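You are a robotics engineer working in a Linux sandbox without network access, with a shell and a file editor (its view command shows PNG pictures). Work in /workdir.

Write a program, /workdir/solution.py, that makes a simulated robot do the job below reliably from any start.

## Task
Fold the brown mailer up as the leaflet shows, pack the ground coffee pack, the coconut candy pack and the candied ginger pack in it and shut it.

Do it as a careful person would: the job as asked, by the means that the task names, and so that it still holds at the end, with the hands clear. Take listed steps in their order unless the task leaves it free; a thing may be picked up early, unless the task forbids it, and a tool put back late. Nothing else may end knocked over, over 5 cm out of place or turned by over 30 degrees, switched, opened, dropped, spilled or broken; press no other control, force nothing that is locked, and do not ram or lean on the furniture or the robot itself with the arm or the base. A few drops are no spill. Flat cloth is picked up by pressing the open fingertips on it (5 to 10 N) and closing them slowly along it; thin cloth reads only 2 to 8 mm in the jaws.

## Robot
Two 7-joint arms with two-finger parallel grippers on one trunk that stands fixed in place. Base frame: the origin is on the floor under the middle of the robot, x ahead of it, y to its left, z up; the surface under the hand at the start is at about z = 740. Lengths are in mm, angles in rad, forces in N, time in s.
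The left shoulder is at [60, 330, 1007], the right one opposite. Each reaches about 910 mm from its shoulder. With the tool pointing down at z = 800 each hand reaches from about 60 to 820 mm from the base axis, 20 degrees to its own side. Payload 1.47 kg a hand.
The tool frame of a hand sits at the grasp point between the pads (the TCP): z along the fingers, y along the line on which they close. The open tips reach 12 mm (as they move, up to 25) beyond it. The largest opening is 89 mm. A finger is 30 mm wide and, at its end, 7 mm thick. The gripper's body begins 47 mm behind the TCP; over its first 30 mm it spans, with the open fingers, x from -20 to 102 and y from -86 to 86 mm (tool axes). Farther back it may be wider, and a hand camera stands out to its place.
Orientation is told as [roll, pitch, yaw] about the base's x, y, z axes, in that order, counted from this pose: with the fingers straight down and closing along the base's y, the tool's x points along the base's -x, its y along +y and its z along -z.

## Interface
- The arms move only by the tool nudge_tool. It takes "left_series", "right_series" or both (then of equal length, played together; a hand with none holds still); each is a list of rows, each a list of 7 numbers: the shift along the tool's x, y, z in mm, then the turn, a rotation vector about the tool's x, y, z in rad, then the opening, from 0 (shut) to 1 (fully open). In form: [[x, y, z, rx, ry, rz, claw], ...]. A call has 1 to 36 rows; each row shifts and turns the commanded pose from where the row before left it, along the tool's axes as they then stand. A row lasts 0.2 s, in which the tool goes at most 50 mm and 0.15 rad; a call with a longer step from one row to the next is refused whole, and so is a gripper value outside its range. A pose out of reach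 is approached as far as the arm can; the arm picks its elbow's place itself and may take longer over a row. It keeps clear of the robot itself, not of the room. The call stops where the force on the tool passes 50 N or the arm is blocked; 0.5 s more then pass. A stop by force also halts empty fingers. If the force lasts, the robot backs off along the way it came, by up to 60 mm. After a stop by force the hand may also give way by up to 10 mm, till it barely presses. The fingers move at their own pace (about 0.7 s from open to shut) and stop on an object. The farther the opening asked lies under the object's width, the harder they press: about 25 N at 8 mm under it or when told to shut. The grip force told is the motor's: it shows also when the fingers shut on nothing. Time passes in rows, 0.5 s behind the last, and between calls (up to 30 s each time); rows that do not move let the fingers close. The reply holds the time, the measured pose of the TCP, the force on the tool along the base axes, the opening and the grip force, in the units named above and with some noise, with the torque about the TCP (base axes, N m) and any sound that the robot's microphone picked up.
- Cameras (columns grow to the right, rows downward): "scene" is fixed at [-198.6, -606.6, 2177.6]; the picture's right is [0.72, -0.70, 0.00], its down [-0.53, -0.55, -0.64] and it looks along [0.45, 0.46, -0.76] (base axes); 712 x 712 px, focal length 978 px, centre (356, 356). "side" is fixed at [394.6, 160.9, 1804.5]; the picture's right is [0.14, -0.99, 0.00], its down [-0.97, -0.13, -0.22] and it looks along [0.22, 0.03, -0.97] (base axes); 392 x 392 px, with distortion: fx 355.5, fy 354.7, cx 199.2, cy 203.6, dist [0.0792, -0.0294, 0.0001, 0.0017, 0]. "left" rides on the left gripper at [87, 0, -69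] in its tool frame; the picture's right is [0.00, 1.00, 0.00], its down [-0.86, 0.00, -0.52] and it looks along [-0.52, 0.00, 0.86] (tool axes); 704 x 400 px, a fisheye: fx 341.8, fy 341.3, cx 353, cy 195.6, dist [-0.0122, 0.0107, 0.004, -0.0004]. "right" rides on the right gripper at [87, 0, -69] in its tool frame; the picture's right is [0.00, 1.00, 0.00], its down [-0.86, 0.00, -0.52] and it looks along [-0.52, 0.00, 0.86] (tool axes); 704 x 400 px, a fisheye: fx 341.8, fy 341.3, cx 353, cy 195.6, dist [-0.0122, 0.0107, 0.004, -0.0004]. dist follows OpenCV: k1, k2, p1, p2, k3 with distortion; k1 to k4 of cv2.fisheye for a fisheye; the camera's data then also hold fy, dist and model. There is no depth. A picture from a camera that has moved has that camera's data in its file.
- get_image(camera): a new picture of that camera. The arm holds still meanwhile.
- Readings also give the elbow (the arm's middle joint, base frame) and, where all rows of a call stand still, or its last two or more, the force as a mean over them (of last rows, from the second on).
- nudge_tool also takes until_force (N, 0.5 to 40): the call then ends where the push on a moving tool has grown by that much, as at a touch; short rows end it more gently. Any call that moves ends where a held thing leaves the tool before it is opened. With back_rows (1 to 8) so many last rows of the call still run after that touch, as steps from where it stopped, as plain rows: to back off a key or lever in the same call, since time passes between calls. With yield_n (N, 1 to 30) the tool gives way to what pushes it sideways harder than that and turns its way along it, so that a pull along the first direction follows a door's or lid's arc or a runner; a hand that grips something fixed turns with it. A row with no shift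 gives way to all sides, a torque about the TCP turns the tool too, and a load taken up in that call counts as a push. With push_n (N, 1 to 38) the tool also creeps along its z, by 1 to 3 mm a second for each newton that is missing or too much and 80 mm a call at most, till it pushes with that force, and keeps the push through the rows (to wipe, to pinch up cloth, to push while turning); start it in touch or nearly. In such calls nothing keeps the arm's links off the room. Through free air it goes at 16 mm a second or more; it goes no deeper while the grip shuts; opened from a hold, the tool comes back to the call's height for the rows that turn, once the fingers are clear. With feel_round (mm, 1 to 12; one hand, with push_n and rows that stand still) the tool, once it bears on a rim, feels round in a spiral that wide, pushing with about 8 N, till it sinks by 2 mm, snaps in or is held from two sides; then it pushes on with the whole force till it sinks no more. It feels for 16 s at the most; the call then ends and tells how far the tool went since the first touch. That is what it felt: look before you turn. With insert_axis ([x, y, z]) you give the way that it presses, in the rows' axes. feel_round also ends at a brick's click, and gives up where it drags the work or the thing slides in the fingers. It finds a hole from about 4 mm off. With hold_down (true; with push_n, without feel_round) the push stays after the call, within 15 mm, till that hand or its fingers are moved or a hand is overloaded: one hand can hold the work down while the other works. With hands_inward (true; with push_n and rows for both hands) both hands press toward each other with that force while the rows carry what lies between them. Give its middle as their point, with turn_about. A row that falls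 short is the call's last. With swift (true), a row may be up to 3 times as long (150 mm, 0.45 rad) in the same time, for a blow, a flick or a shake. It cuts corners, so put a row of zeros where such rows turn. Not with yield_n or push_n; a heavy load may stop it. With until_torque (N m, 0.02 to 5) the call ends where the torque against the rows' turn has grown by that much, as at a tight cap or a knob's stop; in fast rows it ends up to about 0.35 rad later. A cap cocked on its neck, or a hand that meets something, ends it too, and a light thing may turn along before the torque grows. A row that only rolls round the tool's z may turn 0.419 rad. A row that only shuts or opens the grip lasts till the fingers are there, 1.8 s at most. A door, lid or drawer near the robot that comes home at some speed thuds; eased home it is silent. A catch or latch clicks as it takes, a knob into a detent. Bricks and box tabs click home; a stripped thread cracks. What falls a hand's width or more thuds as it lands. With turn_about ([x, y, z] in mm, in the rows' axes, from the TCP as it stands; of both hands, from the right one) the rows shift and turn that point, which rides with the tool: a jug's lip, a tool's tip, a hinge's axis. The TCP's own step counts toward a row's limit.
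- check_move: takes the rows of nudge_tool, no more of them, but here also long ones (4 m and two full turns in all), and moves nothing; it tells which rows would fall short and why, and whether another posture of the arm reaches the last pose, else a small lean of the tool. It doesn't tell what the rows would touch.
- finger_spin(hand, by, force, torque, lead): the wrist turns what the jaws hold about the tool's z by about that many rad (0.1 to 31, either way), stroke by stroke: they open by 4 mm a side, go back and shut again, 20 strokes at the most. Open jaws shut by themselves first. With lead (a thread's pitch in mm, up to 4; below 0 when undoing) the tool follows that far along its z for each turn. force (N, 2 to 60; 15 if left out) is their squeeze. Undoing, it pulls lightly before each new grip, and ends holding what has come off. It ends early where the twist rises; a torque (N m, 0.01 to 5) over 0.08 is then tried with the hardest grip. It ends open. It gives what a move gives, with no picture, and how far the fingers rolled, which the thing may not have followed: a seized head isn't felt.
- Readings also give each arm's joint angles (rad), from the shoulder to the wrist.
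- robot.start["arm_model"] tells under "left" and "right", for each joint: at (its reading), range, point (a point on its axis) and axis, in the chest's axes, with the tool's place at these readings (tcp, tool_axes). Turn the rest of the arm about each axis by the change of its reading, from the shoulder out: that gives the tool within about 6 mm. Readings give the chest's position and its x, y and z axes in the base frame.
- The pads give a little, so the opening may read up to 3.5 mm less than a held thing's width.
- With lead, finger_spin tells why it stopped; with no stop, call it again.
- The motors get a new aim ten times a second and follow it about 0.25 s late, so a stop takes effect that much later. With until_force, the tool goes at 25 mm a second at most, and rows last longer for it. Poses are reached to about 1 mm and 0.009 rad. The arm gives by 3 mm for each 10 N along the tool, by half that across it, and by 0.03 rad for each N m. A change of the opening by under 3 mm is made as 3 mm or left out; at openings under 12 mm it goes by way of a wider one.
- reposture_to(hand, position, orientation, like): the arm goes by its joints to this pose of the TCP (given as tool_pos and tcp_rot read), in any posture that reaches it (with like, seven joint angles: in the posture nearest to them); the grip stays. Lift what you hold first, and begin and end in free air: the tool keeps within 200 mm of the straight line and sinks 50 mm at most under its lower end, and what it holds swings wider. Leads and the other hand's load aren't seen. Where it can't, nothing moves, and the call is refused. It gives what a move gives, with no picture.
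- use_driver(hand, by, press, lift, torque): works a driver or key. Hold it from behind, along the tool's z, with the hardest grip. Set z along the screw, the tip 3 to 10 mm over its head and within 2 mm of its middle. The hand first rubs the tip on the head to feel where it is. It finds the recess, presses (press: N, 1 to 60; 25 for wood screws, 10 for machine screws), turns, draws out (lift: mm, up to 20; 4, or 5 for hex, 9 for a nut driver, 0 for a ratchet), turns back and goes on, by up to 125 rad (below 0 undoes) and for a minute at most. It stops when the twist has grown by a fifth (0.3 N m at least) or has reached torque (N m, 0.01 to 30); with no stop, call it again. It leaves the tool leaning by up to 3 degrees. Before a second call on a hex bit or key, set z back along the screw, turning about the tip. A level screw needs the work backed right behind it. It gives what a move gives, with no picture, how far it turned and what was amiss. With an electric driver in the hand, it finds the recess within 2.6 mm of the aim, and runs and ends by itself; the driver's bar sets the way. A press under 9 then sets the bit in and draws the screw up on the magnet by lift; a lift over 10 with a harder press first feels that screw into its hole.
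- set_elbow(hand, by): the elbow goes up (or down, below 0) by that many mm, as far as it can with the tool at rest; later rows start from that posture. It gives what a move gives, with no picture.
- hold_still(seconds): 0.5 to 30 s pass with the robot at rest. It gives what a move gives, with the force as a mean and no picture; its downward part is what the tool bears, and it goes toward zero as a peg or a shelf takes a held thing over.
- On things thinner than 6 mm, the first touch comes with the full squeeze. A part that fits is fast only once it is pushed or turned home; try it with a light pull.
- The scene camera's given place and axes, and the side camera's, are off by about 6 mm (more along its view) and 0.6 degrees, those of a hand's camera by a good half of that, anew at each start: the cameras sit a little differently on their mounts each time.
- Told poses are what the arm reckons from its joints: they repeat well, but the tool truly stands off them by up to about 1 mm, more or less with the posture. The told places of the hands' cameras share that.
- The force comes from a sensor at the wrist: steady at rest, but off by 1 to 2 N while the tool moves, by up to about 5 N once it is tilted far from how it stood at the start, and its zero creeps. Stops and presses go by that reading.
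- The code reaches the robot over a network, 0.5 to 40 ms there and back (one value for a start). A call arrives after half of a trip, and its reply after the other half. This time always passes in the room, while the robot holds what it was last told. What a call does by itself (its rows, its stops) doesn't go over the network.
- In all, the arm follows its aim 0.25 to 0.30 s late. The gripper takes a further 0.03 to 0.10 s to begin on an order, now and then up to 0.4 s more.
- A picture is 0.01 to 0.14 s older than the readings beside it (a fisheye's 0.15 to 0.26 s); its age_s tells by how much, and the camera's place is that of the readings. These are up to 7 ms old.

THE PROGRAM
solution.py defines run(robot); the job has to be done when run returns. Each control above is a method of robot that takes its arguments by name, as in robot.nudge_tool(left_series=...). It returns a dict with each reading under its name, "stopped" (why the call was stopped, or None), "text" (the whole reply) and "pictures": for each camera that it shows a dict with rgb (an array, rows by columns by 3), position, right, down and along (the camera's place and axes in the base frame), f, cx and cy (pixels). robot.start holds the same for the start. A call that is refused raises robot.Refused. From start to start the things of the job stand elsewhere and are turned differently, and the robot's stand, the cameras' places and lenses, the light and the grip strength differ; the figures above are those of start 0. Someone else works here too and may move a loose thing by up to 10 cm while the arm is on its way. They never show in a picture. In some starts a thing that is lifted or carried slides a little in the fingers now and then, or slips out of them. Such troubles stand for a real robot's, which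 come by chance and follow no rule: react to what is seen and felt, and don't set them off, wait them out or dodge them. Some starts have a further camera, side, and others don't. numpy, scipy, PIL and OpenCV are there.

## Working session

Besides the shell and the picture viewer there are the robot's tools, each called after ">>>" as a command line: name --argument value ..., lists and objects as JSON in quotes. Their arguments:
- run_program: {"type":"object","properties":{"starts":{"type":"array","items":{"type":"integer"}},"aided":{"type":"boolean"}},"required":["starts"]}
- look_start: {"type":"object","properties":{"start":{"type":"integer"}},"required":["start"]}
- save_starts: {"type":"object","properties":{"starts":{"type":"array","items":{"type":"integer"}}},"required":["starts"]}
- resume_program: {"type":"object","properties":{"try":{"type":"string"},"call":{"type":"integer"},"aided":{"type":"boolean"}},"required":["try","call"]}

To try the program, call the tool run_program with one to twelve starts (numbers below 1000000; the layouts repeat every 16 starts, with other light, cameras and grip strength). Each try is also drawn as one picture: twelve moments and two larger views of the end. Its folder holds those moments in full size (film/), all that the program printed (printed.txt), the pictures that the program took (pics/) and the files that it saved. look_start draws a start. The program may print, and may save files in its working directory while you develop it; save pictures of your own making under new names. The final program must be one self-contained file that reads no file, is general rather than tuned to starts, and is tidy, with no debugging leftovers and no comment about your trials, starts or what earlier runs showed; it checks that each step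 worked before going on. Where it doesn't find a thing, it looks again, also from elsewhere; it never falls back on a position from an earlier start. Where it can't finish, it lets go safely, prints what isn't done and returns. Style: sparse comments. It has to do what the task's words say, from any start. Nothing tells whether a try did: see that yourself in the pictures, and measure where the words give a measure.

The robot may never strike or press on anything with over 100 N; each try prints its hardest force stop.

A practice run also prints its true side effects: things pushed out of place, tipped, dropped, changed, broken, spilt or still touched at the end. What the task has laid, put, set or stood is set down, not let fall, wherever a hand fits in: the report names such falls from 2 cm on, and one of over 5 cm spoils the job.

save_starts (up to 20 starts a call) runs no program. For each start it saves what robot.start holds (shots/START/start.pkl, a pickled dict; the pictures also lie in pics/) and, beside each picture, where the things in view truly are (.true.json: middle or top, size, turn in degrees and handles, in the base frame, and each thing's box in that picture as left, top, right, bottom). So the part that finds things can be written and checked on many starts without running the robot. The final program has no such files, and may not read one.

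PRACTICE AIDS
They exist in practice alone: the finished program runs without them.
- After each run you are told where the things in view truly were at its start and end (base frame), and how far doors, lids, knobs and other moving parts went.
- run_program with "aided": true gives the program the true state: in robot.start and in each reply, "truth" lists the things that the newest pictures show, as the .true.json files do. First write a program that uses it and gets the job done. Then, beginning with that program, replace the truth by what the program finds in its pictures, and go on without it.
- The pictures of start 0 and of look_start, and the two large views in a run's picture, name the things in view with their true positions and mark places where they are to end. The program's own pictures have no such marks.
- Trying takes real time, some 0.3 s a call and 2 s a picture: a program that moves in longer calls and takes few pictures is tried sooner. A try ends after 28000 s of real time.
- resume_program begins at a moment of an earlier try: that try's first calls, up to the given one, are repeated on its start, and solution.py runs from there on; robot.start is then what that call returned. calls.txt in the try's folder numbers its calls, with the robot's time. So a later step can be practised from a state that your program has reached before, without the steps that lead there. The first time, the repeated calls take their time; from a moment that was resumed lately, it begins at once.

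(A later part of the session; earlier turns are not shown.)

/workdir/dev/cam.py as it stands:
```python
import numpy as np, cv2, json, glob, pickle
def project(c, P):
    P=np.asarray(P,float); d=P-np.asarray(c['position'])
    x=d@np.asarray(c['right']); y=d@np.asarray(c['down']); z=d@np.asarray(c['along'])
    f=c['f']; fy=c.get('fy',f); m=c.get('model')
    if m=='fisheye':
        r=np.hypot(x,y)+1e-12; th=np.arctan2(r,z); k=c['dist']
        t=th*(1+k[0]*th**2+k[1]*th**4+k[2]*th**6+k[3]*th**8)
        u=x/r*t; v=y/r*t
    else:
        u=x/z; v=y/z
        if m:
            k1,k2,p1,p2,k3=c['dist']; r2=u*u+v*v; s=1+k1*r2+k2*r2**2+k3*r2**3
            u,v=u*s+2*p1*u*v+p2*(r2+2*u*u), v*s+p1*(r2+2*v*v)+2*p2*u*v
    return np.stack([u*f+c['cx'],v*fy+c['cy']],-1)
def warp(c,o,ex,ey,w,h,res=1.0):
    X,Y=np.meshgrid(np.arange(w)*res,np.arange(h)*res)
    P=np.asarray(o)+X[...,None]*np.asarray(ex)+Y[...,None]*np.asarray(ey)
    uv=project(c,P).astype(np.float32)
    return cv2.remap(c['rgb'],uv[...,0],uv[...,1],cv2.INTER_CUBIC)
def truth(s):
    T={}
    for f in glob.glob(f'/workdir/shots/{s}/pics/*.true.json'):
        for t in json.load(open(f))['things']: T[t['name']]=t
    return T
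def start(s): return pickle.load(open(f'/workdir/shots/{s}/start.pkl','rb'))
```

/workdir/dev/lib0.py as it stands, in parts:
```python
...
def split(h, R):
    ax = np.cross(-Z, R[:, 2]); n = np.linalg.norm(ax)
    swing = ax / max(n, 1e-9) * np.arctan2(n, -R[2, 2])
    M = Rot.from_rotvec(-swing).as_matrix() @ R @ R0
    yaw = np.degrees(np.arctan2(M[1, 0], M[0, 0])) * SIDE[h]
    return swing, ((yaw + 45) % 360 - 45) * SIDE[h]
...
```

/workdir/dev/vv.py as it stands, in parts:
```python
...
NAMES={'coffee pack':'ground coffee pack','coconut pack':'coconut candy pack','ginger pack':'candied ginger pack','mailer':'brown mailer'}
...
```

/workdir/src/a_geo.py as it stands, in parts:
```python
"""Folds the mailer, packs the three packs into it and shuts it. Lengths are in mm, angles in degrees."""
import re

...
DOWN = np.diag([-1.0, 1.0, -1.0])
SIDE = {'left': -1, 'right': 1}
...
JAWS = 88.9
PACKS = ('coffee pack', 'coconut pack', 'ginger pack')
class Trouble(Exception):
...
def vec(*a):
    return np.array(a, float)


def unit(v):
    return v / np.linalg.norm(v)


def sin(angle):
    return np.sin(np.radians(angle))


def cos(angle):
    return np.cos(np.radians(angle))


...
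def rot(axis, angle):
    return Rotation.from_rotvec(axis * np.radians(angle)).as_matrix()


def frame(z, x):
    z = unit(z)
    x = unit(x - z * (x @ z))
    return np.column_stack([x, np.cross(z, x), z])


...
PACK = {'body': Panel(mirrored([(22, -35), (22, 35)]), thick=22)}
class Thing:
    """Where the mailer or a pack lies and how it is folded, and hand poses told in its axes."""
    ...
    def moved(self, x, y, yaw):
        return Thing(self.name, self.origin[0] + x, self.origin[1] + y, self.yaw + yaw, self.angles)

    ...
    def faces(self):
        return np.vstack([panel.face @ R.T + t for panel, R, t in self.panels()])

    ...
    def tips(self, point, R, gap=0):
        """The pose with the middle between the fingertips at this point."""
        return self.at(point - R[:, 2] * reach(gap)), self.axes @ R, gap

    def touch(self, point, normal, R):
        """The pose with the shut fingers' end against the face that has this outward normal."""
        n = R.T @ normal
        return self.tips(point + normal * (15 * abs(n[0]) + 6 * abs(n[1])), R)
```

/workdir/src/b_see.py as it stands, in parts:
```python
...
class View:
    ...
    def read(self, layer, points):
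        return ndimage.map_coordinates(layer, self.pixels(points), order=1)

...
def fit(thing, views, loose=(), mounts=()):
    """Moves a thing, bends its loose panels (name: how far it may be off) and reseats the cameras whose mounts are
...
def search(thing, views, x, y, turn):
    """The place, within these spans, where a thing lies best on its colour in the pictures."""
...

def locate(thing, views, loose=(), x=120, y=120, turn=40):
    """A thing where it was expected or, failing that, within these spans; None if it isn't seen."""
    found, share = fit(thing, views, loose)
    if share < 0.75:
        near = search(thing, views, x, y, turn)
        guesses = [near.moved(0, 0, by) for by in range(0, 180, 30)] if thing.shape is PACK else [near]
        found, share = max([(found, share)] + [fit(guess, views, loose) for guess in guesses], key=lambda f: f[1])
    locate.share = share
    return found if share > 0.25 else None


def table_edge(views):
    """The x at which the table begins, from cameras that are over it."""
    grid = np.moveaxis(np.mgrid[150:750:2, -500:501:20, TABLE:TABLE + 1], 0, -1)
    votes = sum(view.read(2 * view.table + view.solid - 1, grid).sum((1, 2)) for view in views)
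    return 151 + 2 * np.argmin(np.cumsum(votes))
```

```bash
cd /workdir/src && python3 - <<'E'
s=open('b_see.py').read()
old=s[s.index("def locate("):s.index("def table_edge(")]
new='''def coloured(thing, views):
    """The share of a thing's face that shows its colour, in the picture that shows most."""
    return max(view.read(view.colour[thing.name], thing.faces()).mean() for view in views)


def locate(thing, views, loose=(), x=120, y=120, turn=40):
    """A thing where it was expected or, failing that, within these spans; None if it isn't seen."""
    fits = [fit(thing, views, loose)]
    if fits[0][1] < 0.75 or coloured(fits[0][0], views) < 0.5:
        near = search(thing, views, x, y, turn)
        fits += [fit(near.moved(0, 0, by), views, loose) for by in range(0, 180, 30 if thing.shape is PACK else 180)]
    found, share = max(fits, key=lambda f: f[1] * (coloured(f[0], views) > 0.5))
    locate.share = share
    return found if share > 0.25 and coloured(found, views) > 0.5 else None


'''
s=s.replace(old,new)
open('b_see.py','w').write(s)
E
cat > c_arms.py <<'E'


# ---------------------------------------------------------------- moving

STAY = None, None, None


def swing_and_yaw(hand, R):
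    """Splits an orientation into a tilt and a yaw, counted the way that this wrist turns far."""
    axis = np.cross(-Z, R[:, 2])
    size = np.linalg.norm(axis)
    swing = axis / max(size, 1e-9) * np.arctan2(size, -R[2, 2])
    M = Rotation.from_rotvec(-swing).as_matrix() @ R @ DOWN
    return swing, (45 - SIDE[hand] * np.degrees(np.arctan2(M[1, 0], M[0, 0]))) % 360 - 45


def yawed(hand, yaw):
    return rot(Z, -SIDE[hand] * yaw) @ DOWN


def blend(hand, Ra, Rb, t):
    (sa, ya), (sb, yb) = swing_and_yaw(hand, Ra), swing_and_yaw(hand, Rb)
    return Rotation.from_rotvec(sa + (sb - sa) * t).as_matrix() @ yawed(hand, ya + (yb - ya) * t)


def shoulder(hand):
    return vec(60, -330 * SIDE[hand], 1007)


def stretch(hand, pose):
    """Distance from the shoulder to the wrist; the arm gives out at about 640."""
    fingers = pose[1][:, 2]
    wrist = pose[0] - 247 * fingers - shoulder(hand)
    along = wrist @ fingers
    return np.hypot(np.linalg.norm(wrist - along * fingers) - 76, along)


def shifted(pose, by):
    return pose[0] + by, *pose[1:]


def raised(pose, by):
    return shifted(pose, by * Z)


def backed(pose, by):
    return shifted(pose, -by * pose[1][:, 2])


class Arms:
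    """Moves the hands through poses: place, axes and opening, in the base frame."""

    def __init__(self, robot):
        self.robot, self.last, self.clicks, self.holding = robot, {}, 0, set()
        self.note(robot.start)
        self.aim = {hand: (*self.pose(hand), min(self.gap(hand), JAWS)) for hand in SIDE}

    def note(self, reply):
        self.last = {**self.last, **reply}
        self.clicks += 'click' in reply.get('text', '').partition('heard:')[2].partition('\n')[0]
        return reply

    def pose(self, hand):
        return vec(*self.last[hand + '_tool_pos']), Rotation.from_euler('xyz', self.last[hand + '_tcp_rot']).as_matrix() @ DOWN

    def gap(self, hand):
        return self.last[hand + '_gripper_width']

    def force(self, hand):
        return vec(*self.last[hand + '_wrist_force'])

    def picture(self, camera):
        return self.note(self.robot.get_image(camera=camera))['pictures'][camera]

    def _steps(self, ways, step, turn):
        """Cuts the hands' ways into equally many short steps."""
        poses = {hand: [self.aim[hand]] for hand in ways}
        for i in range(max(map(len, ways.values()))):
            legs, n = {}, 1
            for hand, way in ways.items():
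                a = poses[hand][-1]
                b = [old if new is None else new for old, new in zip(a, way[min(i, len(way) - 1)])]
                turns = [blend(hand, a[1], b[1], t) for t in np.linspace(0, 1, 5)]
                angle = 4 * max(Rotation.from_matrix(p.T @ q).magnitude() for p, q in zip(turns, turns[1:]))
                n = max(n, np.linalg.norm(b[0] - a[0]) / step, angle / turn)
                legs[hand] = a, b
            n = int(np.ceil(n - 1e-6))
            for hand, (a, b) in legs.items():
                poses[hand] += [(a[0] + (b[0] - a[0]) * k / n, blend(hand, a[1], b[1], k / n), b[2]) for k in range(1, n + 1)]
        return {hand: way[1:] for hand, way in poses.items()}

    def _rows(self, hand, poses):
        return [[*map(float, a[1].T @ (b[0] - a[0])), *map(float, Rotation.from_matrix(a[1].T @ b[1]).as_rotvec()),
                 float(np.clip(b[2] / JAWS, 0, 1))] for a, b in zip([self.aim[hand]] + poses, poses)]

    def move(self, ways, step=40, turn=0.13, wait=0, **options):
        """Runs each hand through its poses, in which None keeps a part, and then waits that many seconds.
        Returns whether the touch that was asked for ended it."""
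        ways = {hand: [STAY] for hand in self.holding} | ways
        poses = {hand: way + way[-1:] * round(5 * wait) for hand, way in self._steps(ways, step, turn).items()}
        done, total, again = 0, max(map(len, poses.values())), 4
        while done < total:
            series = {hand + '_series': self._rows(hand, way[done:done + 36]) for hand, way in poses.items()}
            reply = self.note(self.robot.nudge_tool(**series, **options))
            why = reply['stopped'] or next((line for line in reply['text'].split('\n') if 'out of reach' in line), None)
            if not why:
                done = min(done + 36, total)
                self.aim.update({hand: way[done - 1] for hand, way in poses.items()})
                continue
            found = re.search(r'row (\d+)', why)
            row = min(done + int(found.group(1)) - 1, total - 1) if found else done
            for hand, way in poses.items():
                force = self.force(hand)
                give = force * vec(0.15, 0.15, 0.3) * (np.linalg.norm(force) > 2)
                self.aim[hand] = shifted((*self.pose(hand), way[row][2]), -give)
            if 'as was asked' in why:
                return True
            if 'held thing' not in why or not again:
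                raise Trouble(why)
            done, again = max(row - 1, 0), again - 1
        for hand in poses.keys() - self.holding:
            if np.linalg.norm(self.force(hand)) < 1:
                (p, R, gap), (seen, axes) = self.aim[hand], self.pose(hand)
                self.aim[hand] = p + 0.6 * (seen - p), blend(hand, R, axes, 0.5), gap
        return False

    def go(self, hand, *poses, **how):
        return self.move({hand: list(poses)}, **how)

    def feel(self, hand, *poses):
        """Goes slowly, and no farther if it meets something."""
        if self.go(hand, *poses, step=10, until_force=7):
            raise Trouble('something is in the way')

    def jaws(self, hand, gap):
        self.go(hand, (None, None, gap), wait=0.6)

    def bear(self, hand, push, most=30, zero=0):
        """Sinks the hand, by that many mm at most, till it pushes straight down with this force."""
        self.holding.add(hand)
        start = self.aim[hand][0]
        outward = unit((start - shoulder(hand)) * vec(1, 1, 0))
        for _ in range(12):
            p, force = self.aim[hand][0], self.force(hand) - zero
            down = min(0.3 * (push - force[2]), 5, most - start[2] + p[2])
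            if abs(down) < 0.04 * push:
                break
            self.go(hand, (p - down * (Z + 0.28 * outward) + 0.1 * force * vec(1, 1, 0), None, None), step=2.5, wait=0.2)
        return self.force(hand)[2] > 0.7 * push

    def press(self, hand, pose, push):
        """Sets the fingertips down at this pose and presses straight down."""
        self.feel(hand, raised(pose, 4))
        zero = self.force(hand)
        self.go(hand, pose)
        if not self.bear(hand, push, 0.3 * push + 8, zero):
            raise Trouble('nothing bears under the fingers')

    def lift(self, hand, by=40):
        """Ends a press and raises the hand."""
        p = self.pose(hand)[0]
        self.go(hand, (p + Z, None, None), step=4)
        self.holding.discard(hand)
        self.go(hand, (p + by * Z, None, None))

    def release(self, hand, gap=30, by=60):
        """Ends a grip and draws the hand back."""
        self.go(hand, (*self.pose(hand), None), step=3)
        self.jaws(hand, gap)
        self.holding.discard(hand)
        self.go(hand, backed(self.aim[hand], by), step=20)
E
cat > d_poses.py <<'E'


# ---------------------------------------------------------------- poses at the mailer (s: -1 on its left, 1 on its right)

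def leaning(side=0, front=0, camera=-Y):
    """Tool axes with the hand leaning out to the right and to the front by these angles."""
    return frame(vec(-np.tan(np.radians(side)), np.tan(np.radians(front)), -1), camera)


def between(at, knots, *tables):
    return [np.interp(at, knots, table) for table in tables]


def home(hand):
    return vec(370, -340 * SIDE[hand], 1020), None, None


def stroke(box, shift, turn, edge):
    """A hand, where it presses and where it ends, to drag the blank part of the way; the card lags the fingers."""
    sites = [vec(-103, 0, 3), vec(103, 0, 3)] + [vec(-92, 154, 3), vec(92, 154, 3)] * (box.angles['back'] < 10)
    options = []
    whole = min(1, 90 / max(np.linalg.norm(shift), 1), 45 / max(abs(turn), 1))
    for part, site, hand, camera in itertools.product(whole * vec(1, 0.7, 0.4), sites, SIDE, (X, -X)):
        arm = box.axes @ (site - 55 * Y)
        way, twist = (part * shift + rot(Z, part * turn) @ arm - arm) / 0.68, part * turn / 0.6
        start = box.tips(site, leaning(camera=camera), JAWS)
        end = start[0] + way, rot(Z, twist) @ start[1], JAWS
        yaw = swing_and_yaw(hand, start[1])[1]
        far = max(stretch(hand, start), stretch(hand, end))
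        if (far < 620 and start[0][0] + min(0, 0.8 * way[0]) > edge + 25
                and all(0 < y < 290 for y in (yaw, yaw - SIDE[hand] * twist))):
            options.append((100 * part / whole - far / 10 - abs(yaw - 130) / 20, hand, start, end))
    if not options:
        raise Trouble('the blank lies out of reach')
    return max(options, key=lambda option: option[0])[1:]


def pack_grips(pack, leans=(12,), widths=(44,)):
    """Grips on a pack: hand, pose with the jaws open, width between them, and how awkward it is."""
    for hand, lean, width, turn in itertools.product(SIDE, leans, widths, (0, 180)):
        across = pack.moved(0, 0, turn + 90 * (width > 44))
        pose = *across.tips(max(10, 3 + 15 * abs(sin(lean))) * Z, leaning(0, lean), width)[:2], min(width + 30, JAWS)
        yaw, far = swing_and_yaw(hand, pose[1])[1], stretch(hand, raised(pose, 40))
        if -10 < yaw < 300 and far < 615 and pack.origin[1] * SIDE[hand] < 60:
            yield hand, pose, width, abs(yaw) / 20 + abs(lean) / 3 + max(far, 560) / 5 + width / 5


def flank(box, point):
    """The shut fingers from the front, with their upper flank at this point."""
    R = leaning(0, 30)
    return box.tips(point - 15 * R[:, 0] * np.sign(R[2, 0]) + 18 * R[:, 2], R)


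def under_front(box, angle):
    """Lifting the front wall and the base together, about the back crease."""
    return flank(box, vec(35, 52 - 157 * cos(angle) - 1.5 * sin(angle), 157 * sin(angle)))


def round_front(box, angle):
    along, normal = vec(0, -cos(angle), sin(angle)), vec(0, -sin(angle), -cos(angle))
    hinge = vec(35, -52, 1.5) + 1.5 * normal
    return flank(box, hinge + 53 * along) if angle < 60 else box.touch(hinge + 38 * along, normal, leaning(0, 30))


def round_back(box, angle):
    u, r, side = between(angle, (15, 45, 100, 112, 120, 128, 135), (125, 118, 112, 100, 60, 0, -20),
                         (118, 118, 115, 110, 90, 50, 38), (50, 50, 50, 40, 15, 0, 0))
    R = leaning(side, camera=Y)
    along, normal = vec(0, cos(angle), sin(angle)), vec(0, sin(angle), -cos(angle))
    past_wing = max(0, R[:, 2] @ normal) * (140 - u) / sin(50)
    return box.touch(vec(u, 52, 1.5) + r * along + (1.5 + past_wing) * normal, normal, R)


def round_back_ear(box, s, angle):
    side, front, z, r, v = between(angle, (0, 50, 90, 130), (50, 48, 25, 5), (0, 12, 20, 18), (14, 16, 20, 22),
                                   (40, 37, 33, 33), (52, 52, 52, 57))
    along, normal = vec(s * cos(angle), -sin(angle), 0), vec(s * sin(angle), cos(angle), 0)
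    return box.touch(vec(s * 100, v, z) + r * along + 1.5 * normal, normal, leaning(s * side, front))


def round_front_ear(box, s, angle):
    along, normal = vec(s * cos(angle), sin(angle), 0), vec(s * sin(angle), -cos(angle), 0)
    return box.touch(vec(s * 100, -52, 14) + 33 * along + 1.5 * normal, normal, leaning())


def round_wing(box, s, angle):
    side, front = between(angle, (0, 50, 90, 130, 160), (35, 35, 20, 5, 0), (0, 10, 18, 22, 25))
    along, normal = vec(s * cos(angle), -sin(angle), 0), vec(s * sin(angle), cos(angle), 0)
    return box.touch(vec(s * 92, 52, 112) + 38 * along + 1.5 * normal, normal, leaning(s * side, front))


def inner_finger(box, s, corner, v, R, gap):
    """The pose with the inner finger's outer corner at this (distance from the middle, height)."""
    inward = R[:, 1] * np.sign(-s * R[0, 1])
    return box.tips(vec(s * corner[0], v, corner[1]) - (gap / 2 + 6) * inward, R, gap)


def raising_side(box, s, angle):
    side, front, v = between(angle, (20, 45, 60, 90), (30, 30, 32, 22), (0, 0, 5, 12), (-35, -25, -15, -3))
    along, normal = vec(cos(angle), sin(angle)), vec(sin(angle), -cos(angle))
    corner = vec(103, 1.5) + 1.5 * normal
    if angle < 60:
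        corner += 112 * along + 22 * vec(-sin(side), -cos(side)) + 6 * vec(cos(side), -sin(side))
    else:
        corner += np.interp(angle, (60, 90), (90, 97)) * along + np.interp(angle, (60, 80), (6, 0)) * normal
    return inner_finger(box, s, corner, v, leaning(s * side, front), 0)


def on_inner_wall(angle, r):
    """A point on the inner wall and its normal, seen from the front, with it tipped this far over the outer one."""
    top = min(0.9 * angle, 88)
    along, normal = vec(-sin(angle), cos(angle)), vec(cos(angle), sin(angle))
    return vec(103 - 7 * sin(top), 54.5 + 7 * cos(top)) + r * along + 1.5 * normal, normal


def tipping_side(box, s, angle, r):
    (u, z), (nu, nz) = on_inner_wall(angle, r)
    return box.touch(vec(s * u, -3, z), vec(s * nu, 0, nz), leaning(s * np.interp(angle, (0, 60), (26, 0)), 12))


def rolling_side(box, s, angle, gap):
    corner = on_inner_wall(angle, 36)[0] + vec(-6, 2)
    return inner_finger(box, s, corner, -3, leaning(s * np.interp(angle, (95, 115), (-6, 0)), 12), gap)


def pinching_side(box, s, gap):
    return box.tips(vec(s * (104.5 - gap / 2), -3, np.interp(gap, (10, 36), (14, 26))), leaning(0, 12), gap)


def wringing_side(box, s, lean, z):
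    """The jaws lean inward on the double wall: the inner tip at its foot, the outer pad at its top."""
    gap = 10 * cos(lean) + (55 - z) * sin(lean)
    return *box.tips(vec(s * (94.5 + gap / 2), -3, z), leaning(-s * lean, 12), gap)[:2], 0


def lid_point(lid, tuck, along_lid, along_tuck=0, out=0):
    """A point of the lid, or of the tuck flap, that far outside its middle plane."""
    last = lid + tuck if along_tuck else lid
    return (vec(0, 52, 54.5) + along_lid * vec(0, -sin(lid), cos(lid)) + along_tuck * vec(0, -sin(last), cos(last))
            + out * vec(0, cos(last), sin(last)))


def on_tuck(box, lid, tuck, gap, r=22):
    return *box.tips(30 * X + lid_point(lid, tuck, 99, r), rot(X, lid + tuck) @ leaning(camera=X), 3)[:2], gap


def behind_lid(box, lid):
    """The open jaws upright, with the rear fingertip on the lid's outside."""
    return box.tips(20 * X + lid_point(lid, 0, 82, 0, 1.5) - 37.5 * Y, leaning(camera=X), 75)


def astride(box, lid, tuck, along_lid):
    """The jaws astride the edge between lid and tuck flap, one fingertip on each."""
    rear, front = lid_point(lid, tuck, along_lid, 0, 1.5), lid_point(lid, tuck, 99, 33, 1.5)
    return box.tips(20 * X + (rear + front) / 2, frame(np.cross(rear - front, X), X), np.linalg.norm(rear - front))


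def pushing_lid(box, z, lean, gap):
    """The rear fingertip at this height on the lid, the front one clear of the front wall."""
    R = rot(X, lean) @ leaning(camera=X)
    return box.tips(vec(20, gap - 60, z) + gap / 2 * R[:, 1], R, gap)
E
sed -i 's/^import re$/import itertools\nimport re/' a_geo.py
cd ../dev; cat > /tmp/t.py <<'E'
import sys; sys.path.insert(0,'/workdir/dev')
from vv import *
for f in ('c_arms','d_poses'): exec(open(f'/workdir/src/{f}.py').read())
for s in range(16):
    T=truth(s); print(s,end=' ')
    for n in PACKS:
        t=T[NAMES[n]]; p=Thing(n,*t['centre'][:2],t['yaw'])
        g=list(pack_grips(p)); G=list(pack_grips(p,(12,25,35,-25,-35,-50),(44,70)))
        b=min(G,key=lambda o:o[3]) if G else None
        print(np.int32(p.origin[:2]),len(g),(b[0][0],b[2],round(np.degrees(np.linalg.norm(swing_and_yaw(b[0],b[1][1])[0]))),round(swing_and_yaw(b[0],b[1][1])[1]),round(stretch(b[0],b[1]))) if b else None,end=' | ')
    print()
E
python3 /tmp/t.py
```

```text
0 [597 452] 2 ('l', 44, 12, 110, 485) | [ 620 -225] 2 ('r', 44, 12, 77, 494) | [812 -37] 0 ('l', 70, 50, 159, 601) | 
1 [422 334] 2 ('l', 44, 12, -1, 232) | [ 641 -224] 2 ('r', 44, 12, 50, 489) | [ 380 -297] 1 ('r', 44, 12, 125, 287) | 
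2 [720 360] 0 ('l', 70, 12, 70, 566) | [ 668 -252] 2 ('r', 44, 12, 94, 551) | [ 650 -348] 2 ('r', 44, 12, 116, 540) | 
3 [772 155] 1 ('l', 44, 25, 4, 557) | [ 681 -295] 2 ('r', 44, 12, 9, 493) | [ 760 -416] 0 ('r', 44, 25, 147, 550) | 
4 [581 308] 2 ('l', 44, 12, 12, 393) | [ 591 -294] 1 ('r', 44, 12, 153, 510) | [ 718 -229] 0 ('r', 44, 25, 167, 485) | 
5 [626 475] 2 ('l', 44, 12, 0, 456) | [ 710 -220] 1 ('r', 44, 12, 20, 536) | [638 -69] 0 ('r', 70, 12, 73, 568) | 
6 [687 341] 2 ('l', 70, 12, 26, 503) | [ 880 -351] 0 ('r', 70, 50, 165, 590) | [ 668 -361] 2 ('r', 44, 12, 94, 537) | 
7 [580 370] 1 ('l', 44, 12, 125, 477) | [ 694 -144] 2 ('r', 44, 12, 69, 583) | [ 524 -211] 2 ('r', 44, 12, 109, 437) | 
8 [624 220] 2 ('l', 44, 12, 41, 466) | [ 612 -358] 2 ('r', 44, 12, 104, 491) | [ 644 -491] 1 ('r', 44, 12, 133, 558) | 
9 [547 319] 2 ('l', 44, 12, 105, 430) | [ 457 -234] 2 ('r', 44, 12, 59, 319) | [ 655 -343] 1 ('r', 70, 12, 56, 490) | 
10 [558 272] 2 ('l', 44, 12, 26, 380) | [ 557 -300] 2 ('r', 44, 12, 5, 368) | [ 822 -378] 0 ('r', 44, 35, 43, 584) | 
11 [494 332] 1 ('l', 44, 12, 152, 410) | [ 538 -194] 2 ('r', 44, 12, 22, 379) | [ 682 -264] 2 ('r', 44, 12, 72, 540) | 
12 [441 233] 2 ('l', 44, 12, 73, 319) | [ 475 -390] 2 ('r', 44, 12, 116, 364) | [ 602 -340] 1 ('r', 44, 12, 150, 517) | 
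13 [569 350] 2 ('l', 44, 12, 74, 419) | [ 636 -279] 1 ('r', 44, 12, 148, 555) | [ 728 -189] 0 ('r', 44, 25, 167, 501) | 
14 [480 271] 1 ('l', 44, 12, 166, 406) | [ 561 -276] 2 ('r', 44, 12, 72, 419) | [ 761 -184] 0 ('r', 70, 25, 168, 537) | 
15 [574 273] 2 ('l', 44, 12, 2, 387) | [ 601 -257] 2 ('r', 44, 12, -10, 415) | [ 483 -292] 2 ('r', 44, 12, 9, 296) | 
```

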